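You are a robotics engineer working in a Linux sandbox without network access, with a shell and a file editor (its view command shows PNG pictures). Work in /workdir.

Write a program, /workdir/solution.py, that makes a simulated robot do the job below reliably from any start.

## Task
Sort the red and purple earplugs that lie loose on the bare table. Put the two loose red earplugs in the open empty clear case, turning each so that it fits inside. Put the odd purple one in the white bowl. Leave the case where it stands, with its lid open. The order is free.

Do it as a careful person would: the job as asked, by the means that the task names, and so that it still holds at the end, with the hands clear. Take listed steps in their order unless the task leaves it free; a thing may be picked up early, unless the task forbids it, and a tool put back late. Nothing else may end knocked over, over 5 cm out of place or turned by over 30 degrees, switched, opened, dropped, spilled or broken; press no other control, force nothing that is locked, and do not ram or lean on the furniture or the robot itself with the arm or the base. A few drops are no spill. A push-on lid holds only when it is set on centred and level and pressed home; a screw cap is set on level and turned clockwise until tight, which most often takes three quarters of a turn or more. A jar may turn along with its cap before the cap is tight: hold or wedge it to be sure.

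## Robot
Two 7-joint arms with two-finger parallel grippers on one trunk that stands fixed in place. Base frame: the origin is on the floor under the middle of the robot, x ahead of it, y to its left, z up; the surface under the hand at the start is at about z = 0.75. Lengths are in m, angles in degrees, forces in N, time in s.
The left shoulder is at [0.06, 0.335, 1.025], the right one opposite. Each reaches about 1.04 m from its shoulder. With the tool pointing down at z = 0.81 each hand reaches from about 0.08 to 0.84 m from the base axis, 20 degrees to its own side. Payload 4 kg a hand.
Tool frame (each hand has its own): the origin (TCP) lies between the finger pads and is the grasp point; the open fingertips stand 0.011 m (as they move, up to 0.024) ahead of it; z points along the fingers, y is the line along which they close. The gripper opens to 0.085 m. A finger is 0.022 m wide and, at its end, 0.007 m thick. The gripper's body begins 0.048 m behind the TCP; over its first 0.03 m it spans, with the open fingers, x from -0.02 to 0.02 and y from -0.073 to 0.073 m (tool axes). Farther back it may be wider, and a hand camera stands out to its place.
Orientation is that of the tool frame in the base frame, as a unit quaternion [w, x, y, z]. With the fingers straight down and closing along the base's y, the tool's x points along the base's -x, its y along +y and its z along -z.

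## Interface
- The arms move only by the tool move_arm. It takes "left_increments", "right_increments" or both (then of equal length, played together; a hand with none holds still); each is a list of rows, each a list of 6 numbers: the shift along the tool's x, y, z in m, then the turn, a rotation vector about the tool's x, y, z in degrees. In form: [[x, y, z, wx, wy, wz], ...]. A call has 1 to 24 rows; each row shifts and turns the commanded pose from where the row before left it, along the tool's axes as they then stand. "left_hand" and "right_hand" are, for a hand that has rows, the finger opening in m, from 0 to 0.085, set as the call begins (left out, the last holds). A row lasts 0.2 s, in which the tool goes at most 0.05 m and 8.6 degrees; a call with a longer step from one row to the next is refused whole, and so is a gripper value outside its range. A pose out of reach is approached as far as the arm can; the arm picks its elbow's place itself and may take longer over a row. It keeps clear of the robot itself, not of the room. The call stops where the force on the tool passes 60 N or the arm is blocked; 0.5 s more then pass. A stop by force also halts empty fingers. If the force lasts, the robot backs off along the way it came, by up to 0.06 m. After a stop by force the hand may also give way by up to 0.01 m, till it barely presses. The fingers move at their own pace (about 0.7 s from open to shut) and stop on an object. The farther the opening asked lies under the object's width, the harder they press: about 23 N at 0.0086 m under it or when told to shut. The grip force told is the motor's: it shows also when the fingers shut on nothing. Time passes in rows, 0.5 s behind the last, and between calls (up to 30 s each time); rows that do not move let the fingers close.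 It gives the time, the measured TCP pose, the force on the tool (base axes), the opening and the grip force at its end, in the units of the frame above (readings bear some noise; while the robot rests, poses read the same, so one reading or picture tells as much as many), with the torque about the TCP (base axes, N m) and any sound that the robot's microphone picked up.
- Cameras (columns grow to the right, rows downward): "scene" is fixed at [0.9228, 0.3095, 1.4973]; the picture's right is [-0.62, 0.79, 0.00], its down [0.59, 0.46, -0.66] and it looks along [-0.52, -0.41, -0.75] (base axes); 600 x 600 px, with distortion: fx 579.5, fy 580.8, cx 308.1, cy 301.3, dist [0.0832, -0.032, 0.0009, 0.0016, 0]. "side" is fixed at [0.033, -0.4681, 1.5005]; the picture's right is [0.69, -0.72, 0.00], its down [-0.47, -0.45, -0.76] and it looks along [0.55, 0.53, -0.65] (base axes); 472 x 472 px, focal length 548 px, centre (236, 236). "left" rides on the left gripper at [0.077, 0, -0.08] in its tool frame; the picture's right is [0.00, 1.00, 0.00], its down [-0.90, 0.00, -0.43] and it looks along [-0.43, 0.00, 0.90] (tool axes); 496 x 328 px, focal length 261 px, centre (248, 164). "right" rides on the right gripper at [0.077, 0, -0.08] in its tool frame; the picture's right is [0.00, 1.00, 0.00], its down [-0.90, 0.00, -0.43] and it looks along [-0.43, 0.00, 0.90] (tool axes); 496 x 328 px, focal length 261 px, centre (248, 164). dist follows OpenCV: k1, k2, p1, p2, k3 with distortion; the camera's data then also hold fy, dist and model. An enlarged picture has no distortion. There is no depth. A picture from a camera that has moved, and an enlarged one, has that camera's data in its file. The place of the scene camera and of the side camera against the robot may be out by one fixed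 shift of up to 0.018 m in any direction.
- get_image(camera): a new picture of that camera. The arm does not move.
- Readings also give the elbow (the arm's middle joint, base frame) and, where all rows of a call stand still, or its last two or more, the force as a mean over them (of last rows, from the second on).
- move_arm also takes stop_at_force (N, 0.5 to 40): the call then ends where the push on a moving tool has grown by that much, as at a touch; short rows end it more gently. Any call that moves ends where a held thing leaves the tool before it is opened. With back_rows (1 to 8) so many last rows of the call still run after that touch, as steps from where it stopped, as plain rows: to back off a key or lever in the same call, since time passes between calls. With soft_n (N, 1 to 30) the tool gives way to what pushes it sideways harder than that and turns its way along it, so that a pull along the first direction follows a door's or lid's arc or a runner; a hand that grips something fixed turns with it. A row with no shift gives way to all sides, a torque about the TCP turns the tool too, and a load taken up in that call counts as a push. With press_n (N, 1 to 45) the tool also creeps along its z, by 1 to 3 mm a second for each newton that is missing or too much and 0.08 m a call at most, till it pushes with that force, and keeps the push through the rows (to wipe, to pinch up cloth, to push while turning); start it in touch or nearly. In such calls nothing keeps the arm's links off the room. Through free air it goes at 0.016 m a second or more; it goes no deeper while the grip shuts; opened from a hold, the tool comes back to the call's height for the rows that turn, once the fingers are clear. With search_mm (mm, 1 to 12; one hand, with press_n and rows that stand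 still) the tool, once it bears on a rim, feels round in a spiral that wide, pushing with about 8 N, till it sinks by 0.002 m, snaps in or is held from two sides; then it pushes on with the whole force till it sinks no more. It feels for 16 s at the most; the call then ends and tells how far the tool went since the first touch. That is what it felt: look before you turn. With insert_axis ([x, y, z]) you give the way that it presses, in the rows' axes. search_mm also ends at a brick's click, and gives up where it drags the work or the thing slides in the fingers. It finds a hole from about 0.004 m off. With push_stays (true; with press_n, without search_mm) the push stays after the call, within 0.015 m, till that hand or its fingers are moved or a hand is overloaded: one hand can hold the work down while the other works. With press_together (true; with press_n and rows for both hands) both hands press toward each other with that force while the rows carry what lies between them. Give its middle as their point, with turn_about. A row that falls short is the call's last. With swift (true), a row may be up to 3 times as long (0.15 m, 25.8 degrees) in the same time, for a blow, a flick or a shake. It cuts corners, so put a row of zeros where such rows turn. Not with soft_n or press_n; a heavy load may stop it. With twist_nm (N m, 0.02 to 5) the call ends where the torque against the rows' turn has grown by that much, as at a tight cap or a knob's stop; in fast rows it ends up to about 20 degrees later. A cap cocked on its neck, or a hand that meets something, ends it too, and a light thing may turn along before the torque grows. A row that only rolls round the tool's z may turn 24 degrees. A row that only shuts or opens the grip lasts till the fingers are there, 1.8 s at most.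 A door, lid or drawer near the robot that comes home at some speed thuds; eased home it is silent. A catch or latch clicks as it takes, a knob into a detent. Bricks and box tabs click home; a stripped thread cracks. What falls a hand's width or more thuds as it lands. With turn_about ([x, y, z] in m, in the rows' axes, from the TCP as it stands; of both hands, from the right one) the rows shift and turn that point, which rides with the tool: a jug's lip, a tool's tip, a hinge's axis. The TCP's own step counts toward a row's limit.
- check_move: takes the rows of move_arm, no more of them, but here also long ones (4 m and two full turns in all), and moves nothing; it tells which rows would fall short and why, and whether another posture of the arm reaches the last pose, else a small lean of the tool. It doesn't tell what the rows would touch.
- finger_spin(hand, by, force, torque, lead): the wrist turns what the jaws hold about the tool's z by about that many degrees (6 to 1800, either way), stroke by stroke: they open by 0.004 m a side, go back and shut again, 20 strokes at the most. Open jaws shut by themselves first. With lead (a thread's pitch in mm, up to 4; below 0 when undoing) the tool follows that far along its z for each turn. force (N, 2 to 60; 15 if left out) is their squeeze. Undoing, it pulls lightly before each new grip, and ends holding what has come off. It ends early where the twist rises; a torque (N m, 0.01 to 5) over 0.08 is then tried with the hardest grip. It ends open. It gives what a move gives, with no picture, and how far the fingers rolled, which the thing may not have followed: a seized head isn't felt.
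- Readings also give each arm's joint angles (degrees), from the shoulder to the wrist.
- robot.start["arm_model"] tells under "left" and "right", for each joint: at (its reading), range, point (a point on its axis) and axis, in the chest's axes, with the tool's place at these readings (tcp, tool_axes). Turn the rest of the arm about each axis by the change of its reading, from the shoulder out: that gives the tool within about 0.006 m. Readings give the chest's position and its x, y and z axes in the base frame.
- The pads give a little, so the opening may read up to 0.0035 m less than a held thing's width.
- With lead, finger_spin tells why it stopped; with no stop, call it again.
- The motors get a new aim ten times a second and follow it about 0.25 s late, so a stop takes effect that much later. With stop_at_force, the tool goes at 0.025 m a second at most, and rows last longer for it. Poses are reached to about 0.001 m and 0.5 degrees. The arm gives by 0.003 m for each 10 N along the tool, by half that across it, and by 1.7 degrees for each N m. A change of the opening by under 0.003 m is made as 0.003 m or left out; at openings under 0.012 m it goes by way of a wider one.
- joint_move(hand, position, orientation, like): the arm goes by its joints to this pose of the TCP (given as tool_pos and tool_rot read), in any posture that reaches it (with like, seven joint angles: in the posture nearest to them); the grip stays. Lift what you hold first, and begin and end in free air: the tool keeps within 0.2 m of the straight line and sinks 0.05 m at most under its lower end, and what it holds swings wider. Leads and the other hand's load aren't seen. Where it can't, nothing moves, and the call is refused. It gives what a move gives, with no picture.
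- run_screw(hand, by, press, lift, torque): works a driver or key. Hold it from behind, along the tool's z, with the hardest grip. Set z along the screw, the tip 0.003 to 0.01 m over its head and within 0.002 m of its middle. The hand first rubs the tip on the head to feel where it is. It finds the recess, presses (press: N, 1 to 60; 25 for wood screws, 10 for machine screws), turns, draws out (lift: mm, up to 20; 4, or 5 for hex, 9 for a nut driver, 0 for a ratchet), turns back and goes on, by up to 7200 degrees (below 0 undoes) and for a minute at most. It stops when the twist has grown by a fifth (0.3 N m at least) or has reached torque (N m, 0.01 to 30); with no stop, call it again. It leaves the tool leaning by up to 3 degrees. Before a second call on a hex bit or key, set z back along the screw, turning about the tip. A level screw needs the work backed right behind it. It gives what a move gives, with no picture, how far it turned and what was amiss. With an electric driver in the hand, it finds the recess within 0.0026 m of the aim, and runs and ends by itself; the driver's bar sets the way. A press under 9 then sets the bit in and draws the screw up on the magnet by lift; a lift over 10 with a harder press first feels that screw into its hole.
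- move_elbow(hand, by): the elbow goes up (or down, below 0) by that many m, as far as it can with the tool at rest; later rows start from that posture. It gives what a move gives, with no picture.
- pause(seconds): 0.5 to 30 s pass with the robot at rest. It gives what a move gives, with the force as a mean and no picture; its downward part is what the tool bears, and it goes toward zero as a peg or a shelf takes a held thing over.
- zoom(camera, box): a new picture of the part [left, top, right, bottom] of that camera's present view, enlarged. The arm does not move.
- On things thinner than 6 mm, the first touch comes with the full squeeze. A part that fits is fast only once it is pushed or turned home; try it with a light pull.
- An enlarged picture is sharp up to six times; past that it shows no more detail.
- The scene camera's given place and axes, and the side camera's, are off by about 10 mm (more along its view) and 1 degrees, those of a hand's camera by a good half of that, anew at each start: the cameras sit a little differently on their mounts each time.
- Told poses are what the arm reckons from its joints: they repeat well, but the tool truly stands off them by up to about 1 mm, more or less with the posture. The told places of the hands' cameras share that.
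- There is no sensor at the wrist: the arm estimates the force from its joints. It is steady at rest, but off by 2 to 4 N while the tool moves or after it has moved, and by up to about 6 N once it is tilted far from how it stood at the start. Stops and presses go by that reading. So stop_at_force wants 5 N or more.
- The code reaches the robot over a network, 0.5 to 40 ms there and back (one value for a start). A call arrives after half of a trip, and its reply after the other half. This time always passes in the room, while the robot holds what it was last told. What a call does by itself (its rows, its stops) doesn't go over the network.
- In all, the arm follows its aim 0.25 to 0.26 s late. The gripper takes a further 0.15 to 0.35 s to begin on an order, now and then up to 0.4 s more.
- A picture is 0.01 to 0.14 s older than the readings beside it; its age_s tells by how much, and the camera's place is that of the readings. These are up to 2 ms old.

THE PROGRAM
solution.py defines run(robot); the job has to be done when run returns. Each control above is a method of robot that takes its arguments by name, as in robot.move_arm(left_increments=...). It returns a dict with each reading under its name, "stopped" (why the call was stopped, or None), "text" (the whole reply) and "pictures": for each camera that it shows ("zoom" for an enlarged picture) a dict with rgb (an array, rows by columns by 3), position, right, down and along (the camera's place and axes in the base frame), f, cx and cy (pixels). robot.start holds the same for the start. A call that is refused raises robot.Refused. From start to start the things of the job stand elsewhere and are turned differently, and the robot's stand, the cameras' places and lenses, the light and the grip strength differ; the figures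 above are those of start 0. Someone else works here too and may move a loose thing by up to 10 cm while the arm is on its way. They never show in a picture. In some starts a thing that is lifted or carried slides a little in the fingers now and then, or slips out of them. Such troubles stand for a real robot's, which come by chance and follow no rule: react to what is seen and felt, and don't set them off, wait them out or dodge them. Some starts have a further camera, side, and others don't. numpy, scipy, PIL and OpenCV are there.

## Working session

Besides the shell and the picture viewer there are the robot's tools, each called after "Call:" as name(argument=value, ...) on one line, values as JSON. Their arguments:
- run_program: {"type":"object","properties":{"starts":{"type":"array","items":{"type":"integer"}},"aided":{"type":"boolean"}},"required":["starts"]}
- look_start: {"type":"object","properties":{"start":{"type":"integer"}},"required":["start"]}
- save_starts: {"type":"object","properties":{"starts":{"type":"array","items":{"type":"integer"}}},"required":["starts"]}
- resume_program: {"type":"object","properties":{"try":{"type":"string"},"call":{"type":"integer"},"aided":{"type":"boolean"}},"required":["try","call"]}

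Start 0 reads:
time: 0.0
left_tool_pos: [0.5018, 0.2085, 1.0484]
left_tool_rot: [0.0, 0.0, 1.0, 0.0]
left_wrist_force: [0.0, 0.0, 0.0]
left_torque: [0.0, 0.0, 0.0]
left_gripper_width: 0.0851
left_grip_force: 0.0
left_joint angles: [-4.4, 23.7, -30.2, 79.4, 11.8, 80.0, 154.3]
left_elbow: [0.2259, 0.3491, 1.4111]
right_tool_pos: [0.4677, -0.2775, 1.0127]
right_tool_rot: [0.001, 0.0, 1.0, 0.001]
right_wrist_force: [0.0, 0.0, 0.0]
right_torque: [0.0, 0.0, 0.0]
right_gripper_width: 0.0851
right_grip_force: 0.0
right_joint angles: [-38.8, 34.6, -75.6, 92.6, 34.0, 79.5, 139.3]
right_elbow: [0.2359, -0.4841, 1.3752]
chest position: [-0.0003, -0.0001, 1.0248]
chest axes: [[1.0, -0.0004, 0.0], [0.0004, 1.0, 0.0], [0.0, 0.0, 1.0]]
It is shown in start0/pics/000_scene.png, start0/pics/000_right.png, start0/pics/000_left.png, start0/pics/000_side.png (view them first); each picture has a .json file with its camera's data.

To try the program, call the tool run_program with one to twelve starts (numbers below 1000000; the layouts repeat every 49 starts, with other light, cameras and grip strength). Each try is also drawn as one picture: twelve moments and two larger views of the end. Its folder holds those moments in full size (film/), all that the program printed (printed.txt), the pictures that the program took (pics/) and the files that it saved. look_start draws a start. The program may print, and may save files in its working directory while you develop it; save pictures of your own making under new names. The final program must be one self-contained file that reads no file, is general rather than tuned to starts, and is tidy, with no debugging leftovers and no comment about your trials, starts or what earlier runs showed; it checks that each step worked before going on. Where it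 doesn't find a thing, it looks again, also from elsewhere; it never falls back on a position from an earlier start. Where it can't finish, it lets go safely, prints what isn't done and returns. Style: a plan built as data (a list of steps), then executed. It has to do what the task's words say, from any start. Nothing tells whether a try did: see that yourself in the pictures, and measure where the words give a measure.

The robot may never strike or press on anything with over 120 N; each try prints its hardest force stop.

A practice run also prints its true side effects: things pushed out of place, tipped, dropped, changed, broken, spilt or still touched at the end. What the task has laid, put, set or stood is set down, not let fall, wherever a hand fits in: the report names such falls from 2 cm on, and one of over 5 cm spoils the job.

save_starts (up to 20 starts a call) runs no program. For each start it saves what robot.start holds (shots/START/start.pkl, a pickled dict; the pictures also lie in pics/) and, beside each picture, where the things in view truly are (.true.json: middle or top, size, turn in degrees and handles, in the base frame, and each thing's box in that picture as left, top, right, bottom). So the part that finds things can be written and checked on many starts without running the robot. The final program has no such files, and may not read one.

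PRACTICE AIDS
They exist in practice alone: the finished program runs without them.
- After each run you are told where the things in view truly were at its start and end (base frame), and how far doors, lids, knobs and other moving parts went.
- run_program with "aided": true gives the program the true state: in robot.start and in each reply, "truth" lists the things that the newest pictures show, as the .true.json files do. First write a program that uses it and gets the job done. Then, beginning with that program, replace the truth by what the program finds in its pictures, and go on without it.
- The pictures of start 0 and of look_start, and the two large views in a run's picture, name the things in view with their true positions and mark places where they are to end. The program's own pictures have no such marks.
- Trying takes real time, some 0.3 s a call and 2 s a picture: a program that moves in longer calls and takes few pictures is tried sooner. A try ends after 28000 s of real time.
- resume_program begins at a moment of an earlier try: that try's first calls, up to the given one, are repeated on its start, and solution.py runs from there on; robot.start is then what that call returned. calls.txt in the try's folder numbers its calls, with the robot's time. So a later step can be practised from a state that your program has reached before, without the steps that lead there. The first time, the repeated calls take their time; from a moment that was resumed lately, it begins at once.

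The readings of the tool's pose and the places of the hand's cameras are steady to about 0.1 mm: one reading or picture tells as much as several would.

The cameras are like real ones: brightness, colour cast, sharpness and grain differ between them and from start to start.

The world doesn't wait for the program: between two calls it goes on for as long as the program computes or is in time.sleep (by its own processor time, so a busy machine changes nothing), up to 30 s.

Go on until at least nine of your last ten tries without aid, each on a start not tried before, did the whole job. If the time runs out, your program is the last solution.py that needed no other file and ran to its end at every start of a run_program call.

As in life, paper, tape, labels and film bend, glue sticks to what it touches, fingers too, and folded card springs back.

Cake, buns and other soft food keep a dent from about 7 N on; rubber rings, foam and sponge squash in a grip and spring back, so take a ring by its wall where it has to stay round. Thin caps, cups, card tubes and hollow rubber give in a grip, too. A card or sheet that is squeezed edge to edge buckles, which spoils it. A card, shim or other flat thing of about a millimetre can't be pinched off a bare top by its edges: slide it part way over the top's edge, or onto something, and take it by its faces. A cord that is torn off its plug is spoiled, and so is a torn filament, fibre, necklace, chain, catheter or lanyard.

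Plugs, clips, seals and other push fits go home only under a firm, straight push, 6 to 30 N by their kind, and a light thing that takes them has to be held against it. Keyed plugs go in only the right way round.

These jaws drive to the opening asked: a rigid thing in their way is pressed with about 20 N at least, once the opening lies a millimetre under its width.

```bash
cd /workdir; ls -laR . | head -50; cat start0/pics/*.json; nproc; free -g; python3 -c "import cv2, scipy, numpy; print(cv2.__version__, scipy.__version__, numpy.__version__)"; pip list 2>/dev/null
```

```text
.:
total 16
drwxr-xr-x  4 agent agent 4096 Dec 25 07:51 .
drwxr-xr-x 22 root  root  4096 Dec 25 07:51 ..
drwxr-xr-x  2 agent agent 4096 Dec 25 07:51 pics
drwxr-xr-x  3 agent agent 4096 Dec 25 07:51 start0

./pics:
total 8
drwxr-xr-x 2 agent agent 4096 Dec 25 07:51 .
drwxr-xr-x 4 agent agent 4096 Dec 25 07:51 ..

./start0:
total 12
drwxr-xr-x 3 agent agent 4096 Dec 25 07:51 .
drwxr-xr-x 4 agent agent 4096 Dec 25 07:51 ..
drwxr-xr-x 2 agent agent 4096 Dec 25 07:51 pics

./start0/pics:
total 1216
drwxr-xr-x 2 agent agent   4096 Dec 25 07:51 .
drwxr-xr-x 3 agent agent   4096 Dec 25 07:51 ..
-rw-r--r-- 1 agent agent    197 Jan  1  1970 000_left.json
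-rw-r--r-- 1 agent agent 226654 Jan  1  1970 000_left.png
-rw-r--r-- 1 agent agent    195 Jan  1  1970 000_right.json
-rw-r--r-- 1 agent agent 203672 Jan  1  1970 000_right.png
-rw-r--r-- 1 agent agent    274 Jan  1  1970 000_scene.json
-rw-r--r-- 1 agent agent 439648 Jan  1  1970 000_scene.png
-rw-r--r-- 1 agent agent    197 Jan  1  1970 000_side.json
-rw-r--r-- 1 agent agent 341382 Jan  1  1970 000_side.png
{"position": [0.4247, 0.2079, 1.1285], "right": [-0.0003, 1.0, -0.0007], "down": [0.9028, 0.0006, 0.4301], "along": [0.4301, -0.0006, -0.9028], "f": 260.7, "cx": 248.0, "cy": 164.0, "age_s": 0.039}{"position": [0.3899, -0.2777, 1.0925], "right": [0.0002, 1.0, 0.001], "down": [0.9017, -0.0007, 0.4325], "along": [0.4325, 0.0008, -0.9017], "f": 260.7, "cx": 248.0, "cy": 164.0, "age_s": 0.036}{"position": [0.9228, 0.3095, 1.4973], "right": [-0.6188, 0.7855, 0.0], "down": [0.5877, 0.463, -0.6635], "along": [-0.5212, -0.4106, -0.7482], "f": 579.5, "cx": 308.1, "cy": 301.3, "fy": 580.8, "dist": [0.0832, -0.032, 0.0009, 0.0016, 0], "model": "radial", "age_s": 0.028}{"position": [0.033, -0.4681, 1.5005], "right": [0.6906, -0.7232, 0.0], "down": [-0.4698, -0.4487, -0.7602], "along": [0.5498, 0.525, -0.6496], "f": 548.3, "cx": 236.0, "cy": 236.0, "age_s": 0.022}2
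               total        used        free      shared  buff/cache   available
Mem:               3           0           3           0           0           3
Swap:              0           0           0
4.12.0 1.16.1 2.3.5
```

View /workdir/start0/pics/000_scene.png

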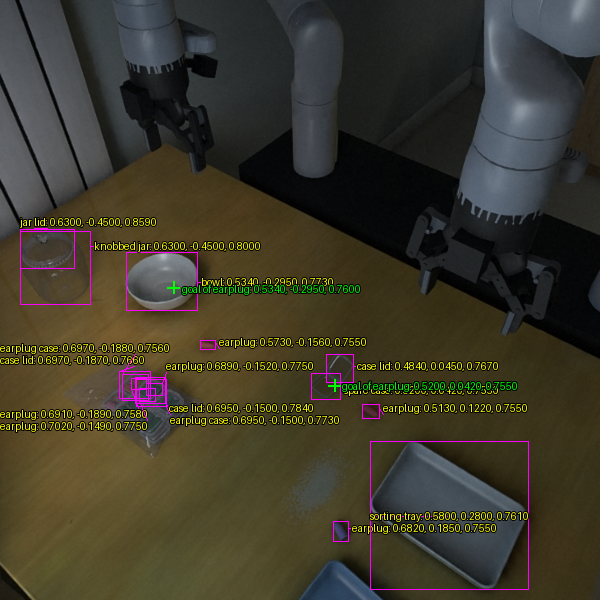

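View /workdir/start0/pics/000_right.png

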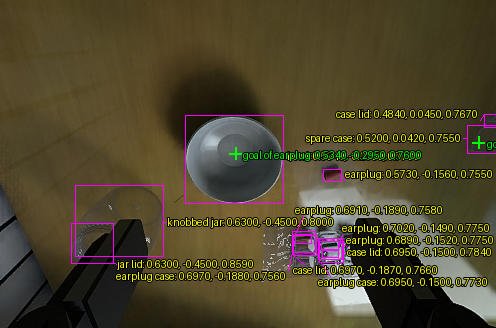

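View /workdir/start0/pics/000_left.png

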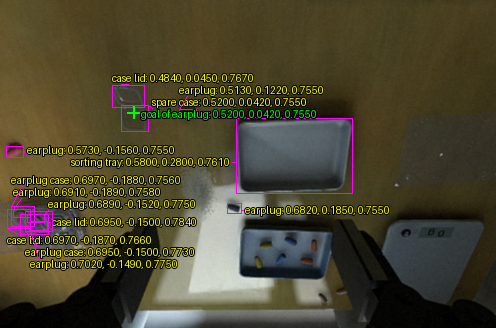

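View /workdir/start0/pics/000_side.png

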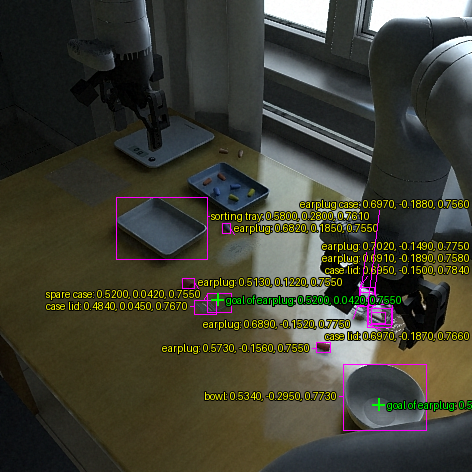

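Call:
save_starts(starts=[0,1,2,3,4,5,6,7,8,9,10,11,12,13,14,15,16,17,18,19])

```text
shots/0: start.pkl, pics/000_scene.true.json, pics/000_right.true.json, pics/000_left.true.json, pics/000_side.true.json
shots/1: start.pkl, pics/000_scene.true.json, pics/000_right.true.json, pics/000_left.true.json, pics/000_side.true.json
shots/2: start.pkl, pics/000_scene.true.json, pics/000_right.true.json, pics/000_left.true.json, pics/000_side.true.json
shots/3: start.pkl, pics/000_scene.true.json, pics/000_right.true.json, pics/000_left.true.json, pics/000_side.true.json
shots/4: start.pkl, pics/000_scene.true.json, pics/000_right.true.json, pics/000_left.true.json, pics/000_side.true.json
shots/5: start.pkl, pics/000_scene.true.json, pics/000_right.true.json, pics/000_left.true.json, pics/000_side.true.json
shots/6: start.pkl, pics/000_scene.true.json, pics/000_right.true.json, pics/000_left.true.json, pics/000_side.true.json
shots/7: start.pkl, pics/000_scene.true.json, pics/000_right.true.json, pics/000_left.true.json, pics/000_side.true.json
shots/8: start.pkl, pics/000_scene.true.json, pics/000_right.true.json, pics/000_left.true.json, pics/000_side.true.json
shots/9: start.pkl, pics/000_scene.true.json, pics/000_right.true.json, pics/000_left.true.json, pics/000_side.true.json
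shots/10: start.pkl, pics/000_scene.true.json, pics/000_right.true.json, pics/000_left.true.json, pics/000_side.true.json
shots/11: start.pkl, pics/000_scene.true.json, pics/000_right.true.json, pics/000_left.true.json, pics/000_side.true.json
shots/12: start.pkl, pics/000_scene.true.json, pics/000_right.true.json, pics/000_left.true.json, pics/000_side.true.json
shots/13: start.pkl, pics/000_scene.true.json, pics/000_right.true.json, pics/000_left.true.json, pics/000_side.true.json
shots/14: start.pkl, pics/000_scene.true.json, pics/000_right.true.json, pics/000_left.true.json, pics/000_side.true.json
shots/15: start.pkl, pics/000_scene.true.json, pics/000_right.true.json, pics/000_left.true.json, pics/000_side.true.json
shots/16: start.pkl, pics/000_scene.true.json, pics/000_right.true.json, pics/000_left.true.json, pics/000_side.true.json
shots/17: start.pkl, pics/000_scene.true.json, pics/000_right.true.json, pics/000_left.true.json, pics/000_side.true.json
shots/18: start.pkl, pics/000_scene.true.json, pics/000_right.true.json, pics/000_left.true.json, pics/000_side.true.json
shots/19: start.pkl, pics/000_scene.true.json, pics/000_right.true.json, pics/000_left.true.json, pics/000_side.true.json
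```

```bash
cd /workdir; ls -R shots/0; cat shots/0/pics/000_scene.true.json; echo; python3 -c "
import pickle
s=pickle.load(open('shots/0/start.pkl','rb'))
for k,v in s.items():
    if k=='pictures':
        for c,p in v.items():
            print(c,{a:(b.shape if a=='rgb' else b) for a,b in p.items()})
    else: print(k,repr(v))
"
```

```text
shots/0:
pics
start.pkl

shots/0/pics:
000_left.json
000_left.png
000_left.true.json
000_right.json
000_right.png
000_right.true.json
000_scene.json
000_scene.png
000_scene.true.json
000_side.json
000_side.png
000_side.true.json
{"time_s": 0.0, "things": [{"name": "earplug", "centre": [0.573, -0.156, 0.755], "size": [0.024, 0.011, 0.011], "yaw": 115.0, "tilt": 1, "foot_top_z": [0.75, 0.761], "box": [200, 340, 215, 349]}, {"name": "spare case", "centre": [0.52, 0.042, 0.755], "size": [0.035, 0.035, 0.01], "yaw": 85.0, "tilt": 0, "foot_top_z": [0.75, 0.761], "box": [311, 373, 340, 399]}, {"name": "earplug", "centre": [0.513, 0.122, 0.755], "size": [0.024, 0.011, 0.011], "yaw": 89.0, "tilt": 1, "foot_top_z": [0.75, 0.761], "box": [362, 404, 379, 418]}, {"name": "earplug", "centre": [0.682, 0.185, 0.755], "size": [0.024, 0.011, 0.011], "yaw": -112.0, "tilt": 1, "foot_top_z": [0.75, 0.761], "box": [333, 521, 348, 541]}, {"name": "bowl", "centre": [0.534, -0.295, 0.773], "size": [0.12, 0.117, 0.046], "yaw": 109.0, "tilt": 0, "foot_top_z": [0.75, 0.796], "box": [126, 252, 197, 310]}, {"name": "jar lid", "centre": [0.63, -0.45, 0.859], "size": [0.079, 0.079, 0.044], "yaw": 180.0, "tilt": 0, "foot_top_z": [0.837, 0.881], "box": [20, 229, 74, 268]}, {"name": "sorting tray", "centre": [0.58, 0.28, 0.761], "size": [0.17, 0.12, 0.022], "yaw": -88.0, "tilt": 0, "foot_top_z": [0.75, 0.772], "box": [370, 441, 528, 589]}, {"name": "knobbed jar",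 "centre": [0.63, -0.45, 0.8], "size": [0.099, 0.099, 0.1], "yaw": 180.0, "tilt": 0, "foot_top_z": [0.75, 0.85], "box": [20, 231, 90, 304]}, {"name": "case lid", "centre": [0.484, 0.045, 0.767], "handles": [[0.471, 0.046, 0.78]], "moves": "turns", "axis": [-0.08, -1.0, 0.0], "pivot": [0.502, 0.043, 0.76], "now": 145.3, "shut_open": [0.0, 170.0], "box": [326, 354, 353, 382]}, {"name": "case lid", "centre": [0.695, -0.15, 0.784], "handles": [[0.693, -0.132, 0.78]], "moves": "turns", "axis": [0.99, 0.14, 0.0], "pivot": [0.698, -0.168, 0.779], "now": -0.0, "shut_open": [0.0, 170.0], "box": [135, 377, 165, 403]}, {"name": "earplug", "centre": [0.689, -0.152, 0.775], "size": [0.024, 0.011, 0.011], "yaw": -79.0, "tilt": 1, "foot_top_z": [0.77, 0.781], "box": [146, 383, 162, 395]}, {"name": "case lid", "centre": [0.697, -0.187, 0.766], "handles": [[0.695, -0.169, 0.762]], "moves": "turns", "axis": [0.99, 0.13, -0.01], "pivot": [0.7, -0.205, 0.761], "now": -0.0, "shut_open": [0.0, 170.0], "box": [119, 371, 150, 398]}, {"name": "earplug", "centre": [0.691, -0.189, 0.758], "size": [0.024, 0.011, 0.011], "yaw": -80.0, "tilt": 1, "foot_top_z": [0.752, 0.764], "box": [131, 378, 146, 389]}, {"name": "earplug case", "centre": [0.695, -0.15, 0.773], "size": [0.035, 0.035, 0.01], "yaw": -172.0, "tilt": 0, "foot_top_z": [0.768, 0.779], "box": [136, 379, 166, 406]}, {"name": "earplug", "centre": [0.702, -0.149, 0.775], "size": [0.024, 0.011, 0.011], "yaw": 101.0, "tilt": 1, "foot_top_z": [0.77, 0.781], "box": [139, 388, 155, 401]}, {"name": "earplug case", "centre": [0.697, -0.188, 0.756], "size": [0.035, 0.035, 0.01], "yaw": -173.0, "tilt": 1, "foot_top_z": [0.75, 0.761], "box": [122, 374, 148, 400]}]}
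stopped None
text 'time: 0.0\nleft_tool_pos: [0.5018, 0.2085, 1.0484]\nleft_tool_rot: [0.0, 0.0, 1.0, 0.0]\nleft_wrist_force: [0.0, 0.0, 0.0]\nleft_torque: [0.0, 0.0, 0.0]\nleft_gripper_width: 0.0851\nleft_grip_force: 0.0\nleft_joint angles: [-4.4, 23.7, -30.2, 79.4, 11.8, 80.0, 154.3]\nleft_elbow: [0.2259, 0.3491, 1.4111]\nright_tool_pos: [0.4677, -0.2775, 1.0127]\nright_tool_rot: [0.001, 0.0, 1.0, 0.001]\nright_wrist_force: [0.0, 0.0, 0.0]\nright_torque: [0.0, 0.0, 0.0]\nright_gripper_width: 0.0851\nright_grip_force: 0.0\nright_joint angles: [-38.8, 34.6, -75.6, 92.6, 34.0, 79.5, 139.3]\nright_elbow: [0.2359, -0.4841, 1.3752]\nchest position: [-0.0003, -0.0001, 1.0248]\nchest axes: [[1.0, -0.0004, 0.0], [0.0004, 1.0, 0.0], [0.0, 0.0, 1.0]]'
time 0.0
left_tool_pos [0.5018, 0.2085, 1.0484]
left_tool_rot [0.0, 0.0, 1.0, 0.0]
left_wrist_force [0.0, 0.0, 0.0]
left_torque [0.0, 0.0, 0.0]
left_gripper_width 0.0851
left_grip_force 0.0
left_joint angles [-4.4, 23.7, -30.2, 79.4, 11.8, 80.0, 154.3]
left_elbow [0.2259, 0.3491, 1.4111]
right_tool_pos [0.4677, -0.2775, 1.0127]
right_tool_rot [0.001, 0.0, 1.0, 0.001]
right_wrist_force [0.0, 0.0, 0.0]
right_torque [0.0, 0.0, 0.0]
right_gripper_width 0.0851
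right_grip_force 0.0
right_joint angles [-38.8, 34.6, -75.6, 92.6, 34.0, 79.5, 139.3]
right_elbow [0.2359, -0.4841, 1.3752]
chest position [-0.0003, -0.0001, 1.0248]
chest axes [[1.0, -0.0004, 0.0], [0.0004, 1.0, 0.0], [0.0, 0.0, 1.0]]
scene {'position': array([0.9228, 0.3095, 1.4973]), 'right': array([-0.6188,  0.7855,  0.    ]), 'down': array([ 0.5877,  0.463 , -0.6635]), 'along': array([-0.5212, -0.4106, -0.7482]), 'f': 579.5, 'cx': 308.1, 'cy': 301.3, 'fy': 580.8, 'dist': array([ 0.0832, -0.032 ,  0.0009,  0.0016,  0.    ]), 'model': 'radial', 'age_s': 0.028, 'rgb': (600, 600, 3)}
right {'position': array([ 0.3899, -0.2777,  1.0925]), 'right': array([2.e-04, 1.e+00, 1.e-03]), 'down': array([ 9.017e-01, -7.000e-04,  4.325e-01]), 'along': array([ 4.325e-01,  8.000e-04, -9.017e-01]), 'f': 260.7, 'cx': 248.0, 'cy': 164.0, 'age_s': 0.036, 'rgb': (328, 496, 3)}
left {'position': array([0.4247, 0.2079, 1.1285]), 'right': array([-3.e-04,  1.e+00, -7.e-04]), 'down': array([9.028e-01, 6.000e-04, 4.301e-01]), 'along': array([ 4.301e-01, -6.000e-04, -9.028e-01]), 'f': 260.7, 'cx': 248.0, 'cy': 164.0, 'age_s': 0.039, 'rgb': (328, 496, 3)}
side {'position': array([ 0.033 , -0.4681,  1.5005]), 'right': array([ 0.6906, -0.7232,  0.    ]), 'down': array([-0.4698, -0.4487, -0.7602]), 'along': array([ 0.5498,  0.525 , -0.6496]), 'f': 548.3, 'cx': 236.0, 'cy': 236.0, 'age_s': 0.022, 'rgb': (472, 472, 3)}
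arm_model {'left': {'at': [-4.42, 23.72, -30.16, 79.42, 11.81, 80.02, 154.32], 'range': [[-175.0, 175.0], [-126.0, 126.0], [-175.0, 175.0], [2.0, 145.0], [-175.0, 175.0], [-117.0, 117.0], [-175.0, 175.0]], 'point': [[0.06, 0.33, -0.1284], [0.0596, 0.3354, 0.0], [0.1435, 0.3482, 0.1926], [0.2254, 0.3491, 0.3865], [0.4079, 0.2544, 0.3516], [0.5018, 0.2091, 0.3331], [0.5016, 0.2089, 0.1657]], 'axis': [[0.0, 0.0, -1.0], [-0.0771, 0.997, 0.0], [0.4011, 0.031, 0.9155], [0.3919, 0.8976, -0.2021], [0.8876, -0.4266, -0.1738], [0.4331, 0.9013, -0.0005], [-0.0007, -0.0002, -1.0]], 'slides': [False, False, False, False, False, False, False], 'tcp': [0.5015, 0.2088, 0.0236], 'tool_axes': [[-1.0, -0.0002, 0.0007], [-0.0002, 1.0, -0.0002], [-0.0007, -0.0002, -1.0]]}, 'right': {'at': [-38.78, 34.58, -75.56, 92.61, 33.97, 79.54, 139.26], 'range': [[-175.0, 175.0], [-126.0, 126.0], [-175.0, 175.0], [2.0, 145.0], [-175.0, 175.0], [-117.0, 117.0], [-175.0, 175.0]], 'point': [[0.06, -0.33, -0.1284], [0.0566, -0.3342, 0.0], [0.1457, -0.4139, 0.1732], [0.2358, -0.4843, 0.3499], [0.3883, -0.3461, 0.3162], [0.4672, -0.278, 0.2972], [0.4674, -0.2776, 0.1298]], 'axis': [[0.0, 0.0, 1.0], [0.6263, 0.7795, 0.0], [-0.4424, 0.3555, -0.8233], [-0.4653, 0.6938, 0.5496], [-0.7457, -0.6418, 0.1788], [-0.6524, 0.7579, -0.0001], [-0.0021, -0.0017, 1.0]], 'slides': [False, False, False, False, False, False, False], 'tcp': [0.4677, -0.2773, -0.0123], 'tool_axes': [[-1.0, 0.0003, -0.0021], [0.0003, 1.0, 0.0017], [0.0021, 0.0017, -1.0]]}}
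```

Call:
save_starts(starts=[20,21,22,23,24,25,26,27,28,29])

```text
shots/20: start.pkl, pics/000_scene.true.json, pics/000_right.true.json, pics/000_left.true.json, pics/000_side.true.json
shots/21: start.pkl, pics/000_scene.true.json, pics/000_right.true.json, pics/000_left.true.json, pics/000_side.true.json
shots/22: start.pkl, pics/000_scene.true.json, pics/000_right.true.json, pics/000_left.true.json, pics/000_side.true.json
shots/23: start.pkl, pics/000_scene.true.json, pics/000_right.true.json, pics/000_left.true.json, pics/000_side.true.json
shots/24: start.pkl, pics/000_scene.true.json, pics/000_right.true.json, pics/000_left.true.json, pics/000_side.true.json
shots/25: start.pkl, pics/000_scene.true.json, pics/000_right.true.json, pics/000_left.true.json, pics/000_side.true.json
shots/26: start.pkl, pics/000_scene.true.json, pics/000_right.true.json, pics/000_left.true.json, pics/000_side.true.json
shots/27: start.pkl, pics/000_scene.true.json, pics/000_right.true.json, pics/000_left.true.json, pics/000_side.true.json
shots/28: start.pkl, pics/000_scene.true.json, pics/000_right.true.json, pics/000_left.true.json, pics/000_side.true.json
shots/29: start.pkl, pics/000_scene.true.json, pics/000_right.true.json, pics/000_left.true.json, pics/000_side.true.json
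```

```bash
cd /workdir; mkdir -p dev; cat > dev/montage.py <<'E'
import pickle,sys,numpy as np,cv2
def load(s): return pickle.load(open(f'shots/{s}/start.pkl','rb'))
for g in range(5):
    ims=[load(s)['pictures']['scene']['rgb'] for s in range(g*6,g*6+6)]
    ims=[cv2.resize(i,(600,600)) for i in ims]
    M=np.vstack([np.hstack(ims[:3]),np.hstack(ims[3:])])
    cv2.imwrite(f'dev/scene{g}.png',M[...,::-1])
E
python3 dev/montage.py
cat > dev/tr.py <<'E'
import json,glob,pickle
for s in range(30):
    T={}
    for f in glob.glob(f'shots/{s}/pics/*.true.json'):
        for t in json.load(open(f))['things']:
            T[(t['name'],tuple(t['centre']))]=t
    st=pickle.load(open(f'shots/{s}/start.pkl','rb'))
    print('==',s,list(st['pictures']),st['left_tool_pos'],st['right_tool_pos'],st['chest position'],st['pictures']['scene']['position'])
    for k in sorted(T):
        t=T[k]
        if t['name'] in('jar lid',):continue
        if t['name']=='case lid' and t['now']<5: continue
        if t['name']=='earplug' and t['centre'][2]>0.7565 : continue
        print('  ',t['name'],t['centre'],t.get('size'),t.get('yaw'),t.get('now'),t.get('pivot',''))
E
python3 dev/tr.py
```

```text
== 0 ['scene', 'right', 'left', 'side'] [0.5018, 0.2085, 1.0484] [0.4677, -0.2775, 1.0127] [-0.0003, -0.0001, 1.0248] [0.9228 0.3095 1.4973]
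   bowl [0.534, -0.295, 0.773] [0.12, 0.117, 0.046] 109.0 None 
   case lid [0.484, 0.045, 0.767] None None 145.3 [0.502, 0.043, 0.76]
   earplug [0.513, 0.122, 0.755] [0.024, 0.011, 0.011] 89.0 None 
   earplug [0.573, -0.156, 0.755] [0.024, 0.011, 0.011] 115.0 None 
   earplug [0.682, 0.185, 0.755] [0.024, 0.011, 0.011] -112.0 None 
   earplug case [0.695, -0.15, 0.773] [0.035, 0.035, 0.01] -172.0 None 
   earplug case [0.697, -0.188, 0.756] [0.035, 0.035, 0.01] -173.0 None 
   knobbed jar [0.63, -0.45, 0.8] [0.099, 0.099, 0.1] 180.0 None 
   sorting tray [0.58, 0.28, 0.761] [0.17, 0.12, 0.022] -88.0 None 
   spare case [0.52, 0.042, 0.755] [0.035, 0.035, 0.01] 85.0 None 
== 1 ['scene', 'right', 'left', 'side'] [0.4528, 0.3013, 1.0312] [0.4508, -0.09, 1.0961] [0.0002, -0.0, 1.0247] [0.7077 0.7433 1.3841]
   bowl [0.5, -0.172, 0.773] [0.12, 0.117, 0.046] -48.0 None 
   earplug [0.484, -0.015, 0.755] [0.024, 0.011, 0.011] -128.0 None 
   earplug [0.686, 0.163, 0.755] [0.024, 0.011, 0.011] 28.0 None 
   earplug [0.69, 0.376, 0.755] [0.024, 0.011, 0.011] -70.0 None 
   earplug case [0.694, -0.063, 0.773] [0.035, 0.035, 0.01] -90.0 None 
   earplug case [0.696, -0.1, 0.773] [0.035, 0.035, 0.01] -172.0 None 
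   sorting tray [0.58, 0.33, 0.761] [0.17, 0.12, 0.022] -88.0 None 
   spare case [0.799, 0.084, 0.755] [0.035, 0.035, 0.01] 11.0 None 
== 2 ['scene', 'right', 'left', 'side'] [0.411, 0.2062, 1.1029] [0.4911, -0.2334, 1.0509] [-0.0002, 0.0001, 1.0248] [0.8436 0.3906 1.5149]
   bowl [0.554, -0.13, 0.773] [0.12, 0.117, 0.046] 62.0 None 
   earplug [0.527, -0.013, 0.755] [0.024, 0.011, 0.011] 125.0 None 
   earplug [0.607, 0.145, 0.755] [0.024, 0.011, 0.011] 145.0 None 
   earplug [0.763, 0.15, 0.755] [0.024, 0.011, 0.011] -21.0 None 
   earplug case [0.695, -0.15, 0.773] [0.035, 0.035, 0.01] -172.0 None 
   earplug case [0.697, -0.188, 0.756] [0.035, 0.035, 0.01] -173.0 None 
   spare case [0.747, -0.001, 0.755] [0.035, 0.035, 0.01] 18.0 None 
== 3 ['scene', 'right', 'left', 'side'] [0.4171, 0.1935, 1.1027] [0.4257, -0.1729, 1.1124] [-0.0001, -0.0001, 1.0248] [0.6181 0.6723 1.4943]
   bowl [0.492, -0.244, 0.773] [0.12, 0.117, 0.046] -7.0 None 
   case lid [0.596, -0.12, 0.767] None None 145.3 [0.58, -0.127, 0.76]
   earplug [0.515, -0.113, 0.755] [0.024, 0.011, 0.011] -82.0 None 
   earplug [0.68, 0.354, 0.755] [0.024, 0.011, 0.011] 138.0 None 
   earplug [0.837, 0.22, 0.755] [0.024, 0.011, 0.011] 16.0 None 
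   earplug case [0.696, -0.1, 0.773] [0.035, 0.035, 0.01] -172.0 None 
   knobbed jar [0.63, -0.4, 0.8] [0.099, 0.099, 0.1] 180.0 None 
   sorting tray [0.58, 0.33, 0.761] [0.17, 0.12, 0.022] -88.0 None 
   spare case [0.563, -0.133, 0.755] [0.035, 0.035, 0.01] -69.0 None 
== 4 ['scene', 'right', 'left', 'side'] [0.5078, 0.1924, 1.0509] [0.48, -0.2538, 1.0205] [-0.0001, -0.0, 1.0247] [ 1.1348 -0.0227  1.4456]
   bowl [0.546, -0.246, 0.773] [0.12, 0.117, 0.046] 0.0 None 
   earplug [0.622, 0.116, 0.755] [0.024, 0.011, 0.011] -158.0 None 
   earplug [0.715, 0.013, 0.755] [0.024, 0.011, 0.011] 48.0 None 
   earplug [0.758, 0.1, 0.755] [0.024, 0.011, 0.011] 84.0 None 
   earplug case [0.695, -0.2, 0.773] [0.035, 0.035, 0.01] -172.0 None 
   sorting tray [0.58, 0.23, 0.761] [0.17, 0.12, 0.022] -88.0 None 
   spare case [0.796, -0.017, 0.755] [0.035, 0.035, 0.01] -34.0 None 
== 5 ['scene', 'right', 'left', 'side'] [0.5184, 0.3704, 1.0362] [0.454, -0.0756, 1.0718] [0.0, -0.0001, 1.025] [1.0614 0.0895 1.5429]
   bowl [0.664, 0.039, 0.773] [0.12, 0.117, 0.046] 2.0 None 
   earplug [0.527, -0.141, 0.755] [0.024, 0.011, 0.011] -26.0 None 
   earplug [0.532, 0.336, 0.755] [0.024, 0.011, 0.011] 39.0 None 
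   earplug [0.538, 0.147, 0.755] [0.024, 0.011, 0.011] -56.0 None 
   earplug case [0.744, -0.113, 0.773] [0.035, 0.035, 0.01] -90.0 None 
   kitchen scale tare button [0.779, 0.495, 0.769] None None -0.0 
   sorting tray [0.63, 0.28, 0.761] [0.17, 0.12, 0.022] -88.0 None 
   spare case [0.769, 0.077, 0.755] [0.035, 0.035, 0.01] 47.0 None 
   spare zip bag [0.627, 0.553, 0.751] None None None 
== 6 ['scene', 'right', 'left', 'side'] [0.4733, 0.2669, 1.0511] [0.4453, -0.1148, 1.0415] [-0.0002, -0.0001, 1.0248] [0.7566 0.5342 1.5148]
   bowl [0.493, 0.017, 0.773] [0.12, 0.117, 0.046] -3.0 None 
   earplug [0.481, 0.325, 0.755] [0.024, 0.011, 0.011] -103.0 None 
   earplug [0.586, -0.007, 0.755] [0.024, 0.011, 0.011] -4.0 None 
   earplug [0.685, 0.162, 0.755] [0.024, 0.011, 0.011] 101.0 None 
   earplug case [0.694, -0.063, 0.773] [0.035, 0.035, 0.01] -90.0 None 
   earplug case [0.696, -0.1, 0.773] [0.035, 0.035, 0.01] -172.0 None 
   sorting tray [0.58, 0.33, 0.761] [0.17, 0.12, 0.022] -88.0 None 
   spare case [0.772, 0.133, 0.755] [0.035, 0.035, 0.01] 109.0 None 
== 7 ['scene', 'right', 'left', 'side'] [0.484, 0.2469, 1.0337] [0.5161, -0.1695, 1.0394] [0.0, 0.0002, 1.0249] [1.0525 0.4345 1.4698]
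   bowl [0.562, -0.083, 0.773] [0.12, 0.117, 0.046] 115.0 None 
   case lid [0.709, -0.059, 0.767] None None 145.3 [0.693, -0.052, 0.76]
   earplug [0.538, 0.353, 0.755] [0.024, 0.011, 0.011] 170.0 None 
   earplug [0.804, -0.044, 0.755] [0.024, 0.011, 0.011] 78.0 None 
   earplug [0.845, 0.165, 0.755] [0.024, 0.011, 0.011] -143.0 None 
   earplug case [0.744, -0.113, 0.773] [0.035, 0.035, 0.01] -90.0 None 
   earplug case [0.745, -0.15, 0.773] [0.035, 0.035, 0.01] -172.0 None 
   sorting tray [0.63, 0.28, 0.761] [0.17, 0.12, 0.022] -88.0 None 
   spare case [0.676, -0.046, 0.755] [0.035, 0.035, 0.01] -110.0 None 
== 8 ['scene', 'right', 'left', 'side'] [0.4342, 0.1518, 1.0764] [0.4867, -0.2422, 1.0746] [-0.0, -0.0, 1.0248] [1.0424 0.1684 1.4866]
   bowl [0.486, -0.146, 0.773] [0.12, 0.117, 0.046] 19.0 None 
   earplug [0.482, 0.188, 0.755] [0.024, 0.011, 0.011] -165.0 None 
   earplug [0.552, -0.248, 0.755] [0.024, 0.011, 0.011] -169.0 None 
   earplug [0.787, 0.087, 0.755] [0.024, 0.011, 0.011] 105.0 None 
   earplug case [0.695, -0.2, 0.773] [0.035, 0.035, 0.01] -172.0 None 
   sorting tray [0.58, 0.23, 0.761] [0.17, 0.12, 0.022] -88.0 None 
   spare case [0.604, 0.003, 0.755] [0.035, 0.035, 0.01] -112.0 None 
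== 9 ['scene', 'right', 'left', 'side'] [0.4878, 0.2386, 1.01] [0.4292, -0.1649, 1.0853] [-0.0, 0.0001, 1.0249] [ 0.757  -0.4191  1.5709]
   bowl [0.522, -0.082, 0.773] [0.12, 0.117, 0.046] 108.0 None 
   case lid [0.603, 0.151, 0.767] None None 145.3 [0.606, 0.134, 0.76]
   earplug [0.523, 0.192, 0.755] [0.024, 0.011, 0.011] 65.0 None 
   earplug [0.623, -0.153, 0.755] [0.024, 0.011, 0.011] -174.0 None 
   earplug [0.831, 0.2, 0.755] [0.024, 0.011, 0.011] -47.0 None 
   sorting tray [0.63, 0.33, 0.761] [0.17, 0.12, 0.022] -88.0 None 
   sorting tray [0.83, 0.33, 0.761] [0.17, 0.12, 0.022] -93.0 None 
   spare case [0.609, 0.116, 0.755] [0.035, 0.035, 0.01] 10.0 None 
== 10 ['scene', 'right', 'left', 'side'] [0.4207, 0.1869, 1.0874] [0.3274, -0.5526, 1.0334] [-0.0, 0.0, 1.0248] [0.8778 0.2333 1.6543]
   bowl [0.522, 0.061, 0.773] [0.12, 0.117, 0.046] 18.0 None 
   earplug [0.629, 0.141, 0.755] [0.024, 0.011, 0.011] -120.0 None 
   earplug [0.795, 0.162, 0.755] [0.024, 0.011, 0.011] 76.0 None 
   earplug [0.853, -0.153, 0.755] [0.024, 0.011, 0.011] -112.0 None 
   knobbed jar [0.68, -0.45, 0.8] [0.099, 0.099, 0.1] 180.0 None 
   sorting tray [0.63, 0.28, 0.761] [0.17, 0.12, 0.022] -88.0 None 
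   spare case [0.719, 0.028, 0.755] [0.035, 0.035, 0.01] -75.0 None 
== 11 ['scene', 'right', 'left', 'side'] [0.4991, 0.2147, 1.0296] [0.4253, -0.1746, 1.0794] [-0.0002, -0.0001, 1.0248] [0.7381 0.4616 1.5865]
   bowl [0.497, -0.071, 0.773] [0.12, 0.117, 0.046] 105.0 None 
   case lid [0.683, 0.034, 0.767] None None 145.3 [0.684, 0.017, 0.76]
   earplug [0.474, 0.189, 0.755] [0.024, 0.011, 0.011] -65.0 None 
   earplug [0.602, -0.019, 0.755] [0.024, 0.011, 0.011] 103.0 None 
   earplug [0.841, 0.151, 0.755] [0.024, 0.011, 0.011] 45.0 None 
   sorting tray [0.58, 0.28, 0.761] [0.17, 0.12, 0.022] -88.0 None 
   sorting tray [0.78, 0.28, 0.761] [0.17, 0.12, 0.022] -93.0 None 
   spare case [0.684, -0.001, 0.755] [0.035, 0.035, 0.01] 1.0 None 
== 12 ['scene', 'right', 'left', 'side'] [0.4747, 0.2641, 1.0422] [0.4267, -0.1705, 1.0953] [0.0, 0.0001, 1.0247] [ 1.0182 -0.0972  1.4787]
   bowl [0.531, 0.031, 0.773] [0.12, 0.117, 0.046] 25.0 None 
   earplug [0.682, 0.184, 0.755] [0.024, 0.011, 0.011] 29.0 None 
   earplug [0.71, 0.102, 0.755] [0.024, 0.011, 0.011] -107.0 None 
   earplug [0.775, -0.038, 0.755] [0.024, 0.011, 0.011] 161.0 None 
   kitchen scale tare button [0.729, 0.445, 0.769] None None -0.0 
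   sorting tray [0.58, 0.23, 0.761] [0.17, 0.12, 0.022] -88.0 None 
   spare case [0.677, -0.053, 0.755] [0.035, 0.035, 0.01] 11.0 None 
   spare zip bag [0.577, 0.503, 0.751] None None None 
== 13 ['scene', 'right', 'left', 'side'] [0.5209, 0.3489, 1.0538] [0.5272, -0.1322, 1.0081] [-0.0, -0.0, 1.0247] [0.8126 0.5133 1.5768]
   bowl [0.713, 0.063, 0.773] [0.12, 0.117, 0.046] 14.0 None 
   case lid [0.528, 0.017, 0.767] None None 145.3 [0.538, 0.032, 0.76]
   earplug [0.538, 0.211, 0.755] [0.024, 0.011, 0.011] 0.0 None 
   earplug [0.734, 0.381, 0.755] [0.024, 0.011, 0.011] 21.0 None 
   earplug [0.827, 0.128, 0.755] [0.024, 0.011, 0.011] -125.0 None 
   earplug case [0.746, -0.1, 0.773] [0.035, 0.035, 0.01] -172.0 None 
   sorting tray [0.63, 0.33, 0.761] [0.17, 0.12, 0.022] -88.0 None 
   spare case [0.547, 0.048, 0.755] [0.035, 0.035, 0.01] 149.0 None 
== 14 ['scene', 'right', 'left', 'side'] [0.4858, 0.2433, 1.0124] [0.4281, -0.1676, 1.0639] [0.0, 0.0, 1.0249] [0.9547 0.3636 1.4558]
   bowl [0.549, -0.09, 0.773] [0.12, 0.117, 0.046] -82.0 None 
   case lid [0.607, -0.018, 0.767] None None 145.3 [0.6, -0.002, 0.76]
   earplug [0.528, 0.124, 0.755] [0.024, 0.011, 0.011] -27.0 None 
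   earplug [0.678, 0.251, 0.755] [0.024, 0.011, 0.011] -51.0 None 
   earplug [0.679, -0.057, 0.755] [0.024, 0.011, 0.011] -169.0 None 
   earplug case [0.695, -0.15, 0.773] [0.035, 0.035, 0.01] -172.0 None 
   sorting tray [0.58, 0.28, 0.761] [0.17, 0.12, 0.022] -88.0 None 
   sorting tray [0.78, 0.28, 0.761] [0.17, 0.12, 0.022] -93.0 None 
   spare case [0.594, 0.015, 0.755] [0.035, 0.035, 0.01] -159.0 None 
== 15 ['scene', 'right', 'left', 'side'] [0.4328, 0.3278, 1.0722] [0.4408, -0.1314, 1.0584] [-0.0001, -0.0001, 1.0248] [ 0.7509 -0.2468  1.5355]
   bowl [0.528, 0.108, 0.773] [0.12, 0.117, 0.046] -124.0 None 
   earplug [0.479, 0.237, 0.755] [0.024, 0.011, 0.011] -86.0 None 
   earplug [0.489, -0.006, 0.755] [0.024, 0.011, 0.011] -98.0 None 
   earplug [0.726, 0.176, 0.755] [0.024, 0.011, 0.011] 0.0 None 
   earplug case [0.694, -0.063, 0.773] [0.035, 0.035, 0.01] -90.0 None 
   earplug case [0.695, -0.1, 0.773] [0.035, 0.035, 0.01] -172.0 None 
   sorting tray [0.58, 0.33, 0.761] [0.17, 0.12, 0.022] -88.0 None 
   spare case [0.72, 0.023, 0.755] [0.035, 0.035, 0.01] -135.0 None 
== 16 ['scene', 'right', 'left', 'side'] [0.4249, 0.1752, 1.0858] [0.4841, -0.247, 1.0566] [-0.0001, 0.0, 1.0248] [0.9938 0.2174 1.3491]
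   bowl [0.561, -0.271, 0.773] [0.12, 0.117, 0.046] -96.0 None 
   case lid [0.442, -0.144, 0.767] None None 145.3 [0.457, -0.155, 0.76]
   earplug [0.486, 0.115, 0.755] [0.024, 0.011, 0.011] -79.0 None 
   earplug [0.489, 0.193, 0.755] [0.024, 0.011, 0.011] 166.0 None 
   earplug [0.597, -0.106, 0.755] [0.024, 0.011, 0.011] 30.0 None 
   earplug case [0.695, -0.15, 0.773] [0.035, 0.035, 0.01] -172.0 None 
   knobbed jar [0.63, -0.45, 0.8] [0.099, 0.099, 0.1] 180.0 None 
   spare case [0.471, -0.165, 0.755] [0.035, 0.035, 0.01] 53.0 None 
== 17 ['scene', 'right', 'left', 'side'] [0.3883, 0.2459, 1.1083] [0.4334, -0.1535, 1.0867] [0.0002, -0.0001, 1.0248] [1.0005 0.1764 1.5867]
   bowl [0.477, -0.091, 0.773] [0.12, 0.117, 0.046] 19.0 None 
   case lid [0.466, 0.025, 0.767] None None 145.3 [0.471, 0.042, 0.76]
   earplug [0.476, 0.189, 0.755] [0.024, 0.011, 0.011] 165.0 None 
   earplug [0.509, 0.117, 0.755] [0.024, 0.011, 0.011] 80.0 None 
   earplug [0.861, -0.061, 0.755] [0.024, 0.011, 0.011] -28.0 None 
   earplug case [0.694, -0.113, 0.773] [0.035, 0.035, 0.01] -90.0 None 
   earplug case [0.696, -0.15, 0.773] [0.035, 0.035, 0.01] -172.0 None 
   sorting tray [0.58, 0.28, 0.761] [0.17, 0.12, 0.022] -88.0 None 
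   spare case [0.477, 0.059, 0.755] [0.035, 0.035, 0.01] 162.0 None 
== 18 ['scene', 'right', 'left', 'side'] [0.427, 0.17, 1.0949] [0.5044, -0.2019, 1.0178] [-0.0001, -0.0, 1.0248] [ 1.0763 -0.0605  1.5238]
   bowl [0.542, -0.234, 0.773] [0.12, 0.117, 0.046] -57.0 None 
   earplug [0.474, -0.105, 0.755] [0.024, 0.011, 0.011] 97.0 None 
   earplug [0.674, 0.294, 0.755] [0.024, 0.011, 0.011] -14.0 None 
   earplug [0.741, 0.087, 0.755] [0.024, 0.011, 0.011] 40.0 None 
   earplug case [0.694, -0.163, 0.773] [0.035, 0.035, 0.01] -90.0 None 
   earplug case [0.695, -0.2, 0.773] [0.035, 0.035, 0.01] -172.0 None 
   spare case [0.755, -0.093, 0.755] [0.035, 0.035, 0.01] -69.0 None 
== 19 ['scene', 'right', 'left', 'side'] [0.5084, 0.193, 1.0157] [0.4945, -0.2259, 1.0249] [-0.0002, 0.0002, 1.0247] [0.9651 0.1203 1.5339]
   bowl [0.535, -0.109, 0.773] [0.12, 0.117, 0.046] -123.0 None 
   case lid [0.566, 0.044, 0.767] None None 145.3 [0.583, 0.042, 0.76]
   earplug [0.539, 0.121, 0.755] [0.024, 0.011, 0.011] 114.0 None 
   earplug [0.733, 0.151, 0.755] [0.024, 0.011, 0.011] 170.0 None 
   earplug [0.775, -0.005, 0.755] [0.024, 0.011, 0.011] -51.0 None 
   earplug case [0.696, -0.15, 0.773] [0.035, 0.035, 0.01] -172.0 None 
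   sorting tray [0.58, 0.28, 0.761] [0.17, 0.12, 0.022] -88.0 None 
   spare case [0.601, 0.04, 0.755] [0.035, 0.035, 0.01] 84.0 None 
== 20 ['scene', 'right', 'left', 'side'] [0.4042, 0.2199, 1.0915] [0.5009, -0.2121, 1.0613] [0.0, 0.0002, 1.0248] [0.935  0.4957 1.476 ]
   bowl [0.477, -0.266, 0.773] [0.12, 0.117, 0.046] -119.0 None 
   earplug [0.476, 0.323, 0.755] [0.024, 0.011, 0.011] 98.0 None 
   earplug [0.678, 0.005, 0.755] [0.024, 0.011, 0.011] 154.0 None 
   earplug [0.786, 0.115, 0.755] [0.024, 0.011, 0.011] 124.0 None 
   earplug case [0.695, -0.15, 0.773] [0.035, 0.035, 0.01] -172.0 None 
   spare case [0.535, -0.013, 0.755] [0.035, 0.035, 0.01] 36.0 None 
== 21 ['scene', 'right', 'left', 'side'] [0.4723, 0.2668, 1.0087] [0.4454, -0.1137, 1.0717] [0.0002, 0.0002, 1.0249] [0.9432 0.5351 1.5257]
   bowl [0.509, -0.264, 0.773] [0.12, 0.117, 0.046] 116.0 None 
   case lid [0.666, -0.016, 0.767] None None 145.3 [0.677, -0.03, 0.76]
   earplug [0.667, 0.351, 0.755] [0.024, 0.011, 0.011] -75.0 None 
   earplug [0.676, 0.262, 0.755] [0.024, 0.011, 0.011] -21.0 None 
   earplug [0.875, 0.006, 0.755] [0.024, 0.011, 0.011] -109.0 None 
   earplug case [0.694, -0.113, 0.773] [0.035, 0.035, 0.01] -90.0 None 
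   sorting tray [0.58, 0.28, 0.761] [0.17, 0.12, 0.022] -88.0 None 
   spare case [0.689, -0.043, 0.755] [0.035, 0.035, 0.01] 41.0 None 
== 22 ['scene', 'right', 'left', 'side'] [0.434, 0.1517, 1.1029] [0.4093, -0.2093, 1.1074] [0.0001, -0.0001, 1.0249] [0.7558 0.3545 1.5343]
   bowl [0.522, -0.349, 0.773] [0.12, 0.117, 0.046] -163.0 None 
   case lid [0.531, -0.026, 0.767] None None 145.3 [0.536, -0.043, 0.76]
   earplug [0.582, 0.061, 0.755] [0.024, 0.011, 0.011] 105.0 None 
   earplug [0.762, 0.099, 0.755] [0.024, 0.011, 0.011] -132.0 None 
   earplug [0.814, -0.005, 0.755] [0.024, 0.011, 0.011] 55.0 None 
   earplug case [0.694, -0.163, 0.773] [0.035, 0.035, 0.01] -90.0 None 
   earplug case [0.695, -0.2, 0.773] [0.035, 0.035, 0.01] -172.0 None 
   sorting tray [0.58, 0.23, 0.761] [0.17, 0.12, 0.022] -88.0 None 
   spare case [0.541, -0.06, 0.755] [0.035, 0.035, 0.01] 16.0 None 
== 23 ['scene', 'right', 'left', 'side'] [0.4198, 0.1882, 1.0707] [0.4093, -0.2098, 1.097] [0.0001, -0.0001, 1.0249] [0.974  0.2261 1.4828]
   bowl [0.542, -0.17, 0.773] [0.12, 0.117, 0.046] -124.0 None 
   earplug [0.519, 0.092, 0.755] [0.024, 0.011, 0.011] -21.0 None 
   earplug [0.58, 0.072, 0.755] [0.024, 0.011, 0.011] 59.0 None 
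   earplug [0.706, -0.081, 0.755] [0.024, 0.011, 0.011] -46.0 None 
   earplug case [0.694, -0.163, 0.773] [0.035, 0.035, 0.01] -90.0 None 
   earplug case [0.695, -0.2, 0.773] [0.035, 0.035, 0.01] -172.0 None 
   sorting tray [0.58, 0.23, 0.761] [0.17, 0.12, 0.022] -88.0 None 
   spare case [0.768, 0.033, 0.755] [0.035, 0.035, 0.01] 22.0 None 
== 24 ['scene', 'right', 'left', 'side'] [0.4231, 0.1804, 1.0931] [0.481, -0.2537, 1.0741] [0.0001, 0.0002, 1.0247] [0.9551 0.6272 1.8207]
   bowl [0.488, -0.265, 0.773] [0.12, 0.117, 0.046] 13.0 None 
   earplug [0.58, -0.14, 0.755] [0.024, 0.011, 0.011] -67.0 None 
   earplug [0.596, 0.167, 0.755] [0.024, 0.011, 0.011] -33.0 None 
   earplug [0.878, 0.12, 0.755] [0.024, 0.011, 0.011] 75.0 None 
   earplug case [0.695, -0.15, 0.773] [0.035, 0.035, 0.01] -172.0 None 
   knobbed jar [0.63, -0.45, 0.8] [0.099, 0.099, 0.1] 180.0 None 
   sorting tray [0.58, 0.28, 0.761] [0.17, 0.12, 0.022] -88.0 None 
   spare case [0.671, 0.075, 0.755] [0.035, 0.035, 0.01] -94.0 None 
== 25 ['scene', 'right', 'left', 'side'] [0.4213, 0.1841, 1.0684] [0.4826, -0.2503, 1.0111] [-0.0002, -0.0001, 1.0247] [ 0.9223 -0.2545  1.548 ]
   bowl [0.534, -0.167, 0.773] [0.12, 0.117, 0.046] 144.0 None 
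   earplug [0.541, 0.036, 0.755] [0.024, 0.011, 0.011] -25.0 None 
   earplug [0.71, 0.101, 0.755] [0.024, 0.011, 0.011] 62.0 None 
   earplug [0.776, 0.092, 0.755] [0.024, 0.011, 0.011] 95.0 None 
   earplug case [0.696, -0.2, 0.773] [0.035, 0.035, 0.01] -172.0 None 
   spare case [0.702, -0.023, 0.755] [0.035, 0.035, 0.01] 152.0 None 
== 26 ['scene', 'right', 'left', 'side'] [0.483, 0.2501, 1.0338] [0.43, -0.1629, 1.0735] [0.0002, -0.0001, 1.0248] [0.7093 0.5545 1.4407]
   bowl [0.599, -0.202, 0.773] [0.12, 0.117, 0.046] -143.0 None 
   case lid [0.739, 0.022, 0.767] None None 145.3 [0.745, 0.006, 0.76]
   earplug [0.525, 0.229, 0.755] [0.024, 0.011, 0.011] 77.0 None 
   earplug [0.631, 0.095, 0.755] [0.024, 0.011, 0.011] -94.0 None 
   earplug [0.79, -0.063, 0.755] [0.024, 0.011, 0.011] -100.0 None 
   sorting tray [0.63, 0.23, 0.761] [0.17, 0.12, 0.022] -88.0 None 
   spare case [0.751, -0.011, 0.755] [0.035, 0.035, 0.01] 20.0 None 
   spare zip bag [0.627, 0.503, 0.751] None None None 
== 27 ['scene', 'right', 'left', 'side'] [0.4989, 0.2152, 1.0476] [0.4196, -0.1892, 1.0907] [0.0002, 0.0001, 1.0246] [0.8743 0.5133 1.4295]
   bowl [0.478, -0.017, 0.773] [0.12, 0.117, 0.046] -65.0 None 
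   earplug [0.483, -0.194, 0.755] [0.024, 0.011, 0.011] -100.0 None 
   earplug [0.6, 0.108, 0.755] [0.024, 0.011, 0.011] 22.0 None 
   earplug [0.672, 0.082, 0.755] [0.024, 0.011, 0.011] -167.0 None 
   sorting tray [0.58, 0.23, 0.761] [0.17, 0.12, 0.022] -88.0 None 
   sorting tray [0.78, 0.23, 0.761] [0.17, 0.12, 0.022] -93.0 None 
   spare case [0.817, 0.027, 0.755] [0.035, 0.035, 0.01] -117.0 None 
   spare zip bag [0.577, 0.503, 0.751] None None None 
== 28 ['scene', 'right', 'left', 'side'] [0.491, 0.2343, 1.0293] [0.4461, -0.1109, 1.0341] [-0.0, 0.0, 1.0246] [0.666  0.6543 1.3757]
   bowl [0.537, -0.085, 0.773] [0.12, 0.117, 0.046] 165.0 None 
   case lid [0.586, 0.035, 0.767] None None 145.3 [0.603, 0.03, 0.76]
   earplug [0.671, 0.26, 0.755] [0.024, 0.011, 0.011] 2.0 None 
   earplug [0.713, 0.034, 0.755] [0.024, 0.011, 0.011] -7.0 None 
   earplug [0.783, 0.163, 0.755] [0.024, 0.011, 0.011] 31.0 None 
   earplug case [0.694, -0.113, 0.773] [0.035, 0.035, 0.01] -90.0 None 
   earplug case [0.695, -0.15, 0.773] [0.035, 0.035, 0.01] -172.0 None 
   sorting tray [0.58, 0.28, 0.761] [0.17, 0.12, 0.022] -88.0 None 
   spare case [0.62, 0.024, 0.755] [0.035, 0.035, 0.01] 71.0 None 
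== 29 ['scene', 'right', 'left', 'side'] [0.4485, 0.3072, 1.0812] [0.5163, -0.1698, 1.0363] [-0.0001, -0.0, 1.0249] [0.8606 0.2853 1.5525]
   bowl [0.563, -0.147, 0.773] [0.12, 0.117, 0.046] -81.0 None 
   earplug [0.487, 0.178, 0.755] [0.024, 0.011, 0.011] -106.0 None 
   earplug [0.536, 0.181, 0.755] [0.024, 0.011, 0.011] -106.0 None 
   earplug [0.714, 0.046, 0.755] [0.024, 0.011, 0.011] -9.0 None 
   earplug case [0.696, -0.1, 0.773] [0.035, 0.035, 0.01] -172.0 None 
   spare case [0.74, 0.117, 0.755] [0.035, 0.035, 0.01] 69.0 None 
```

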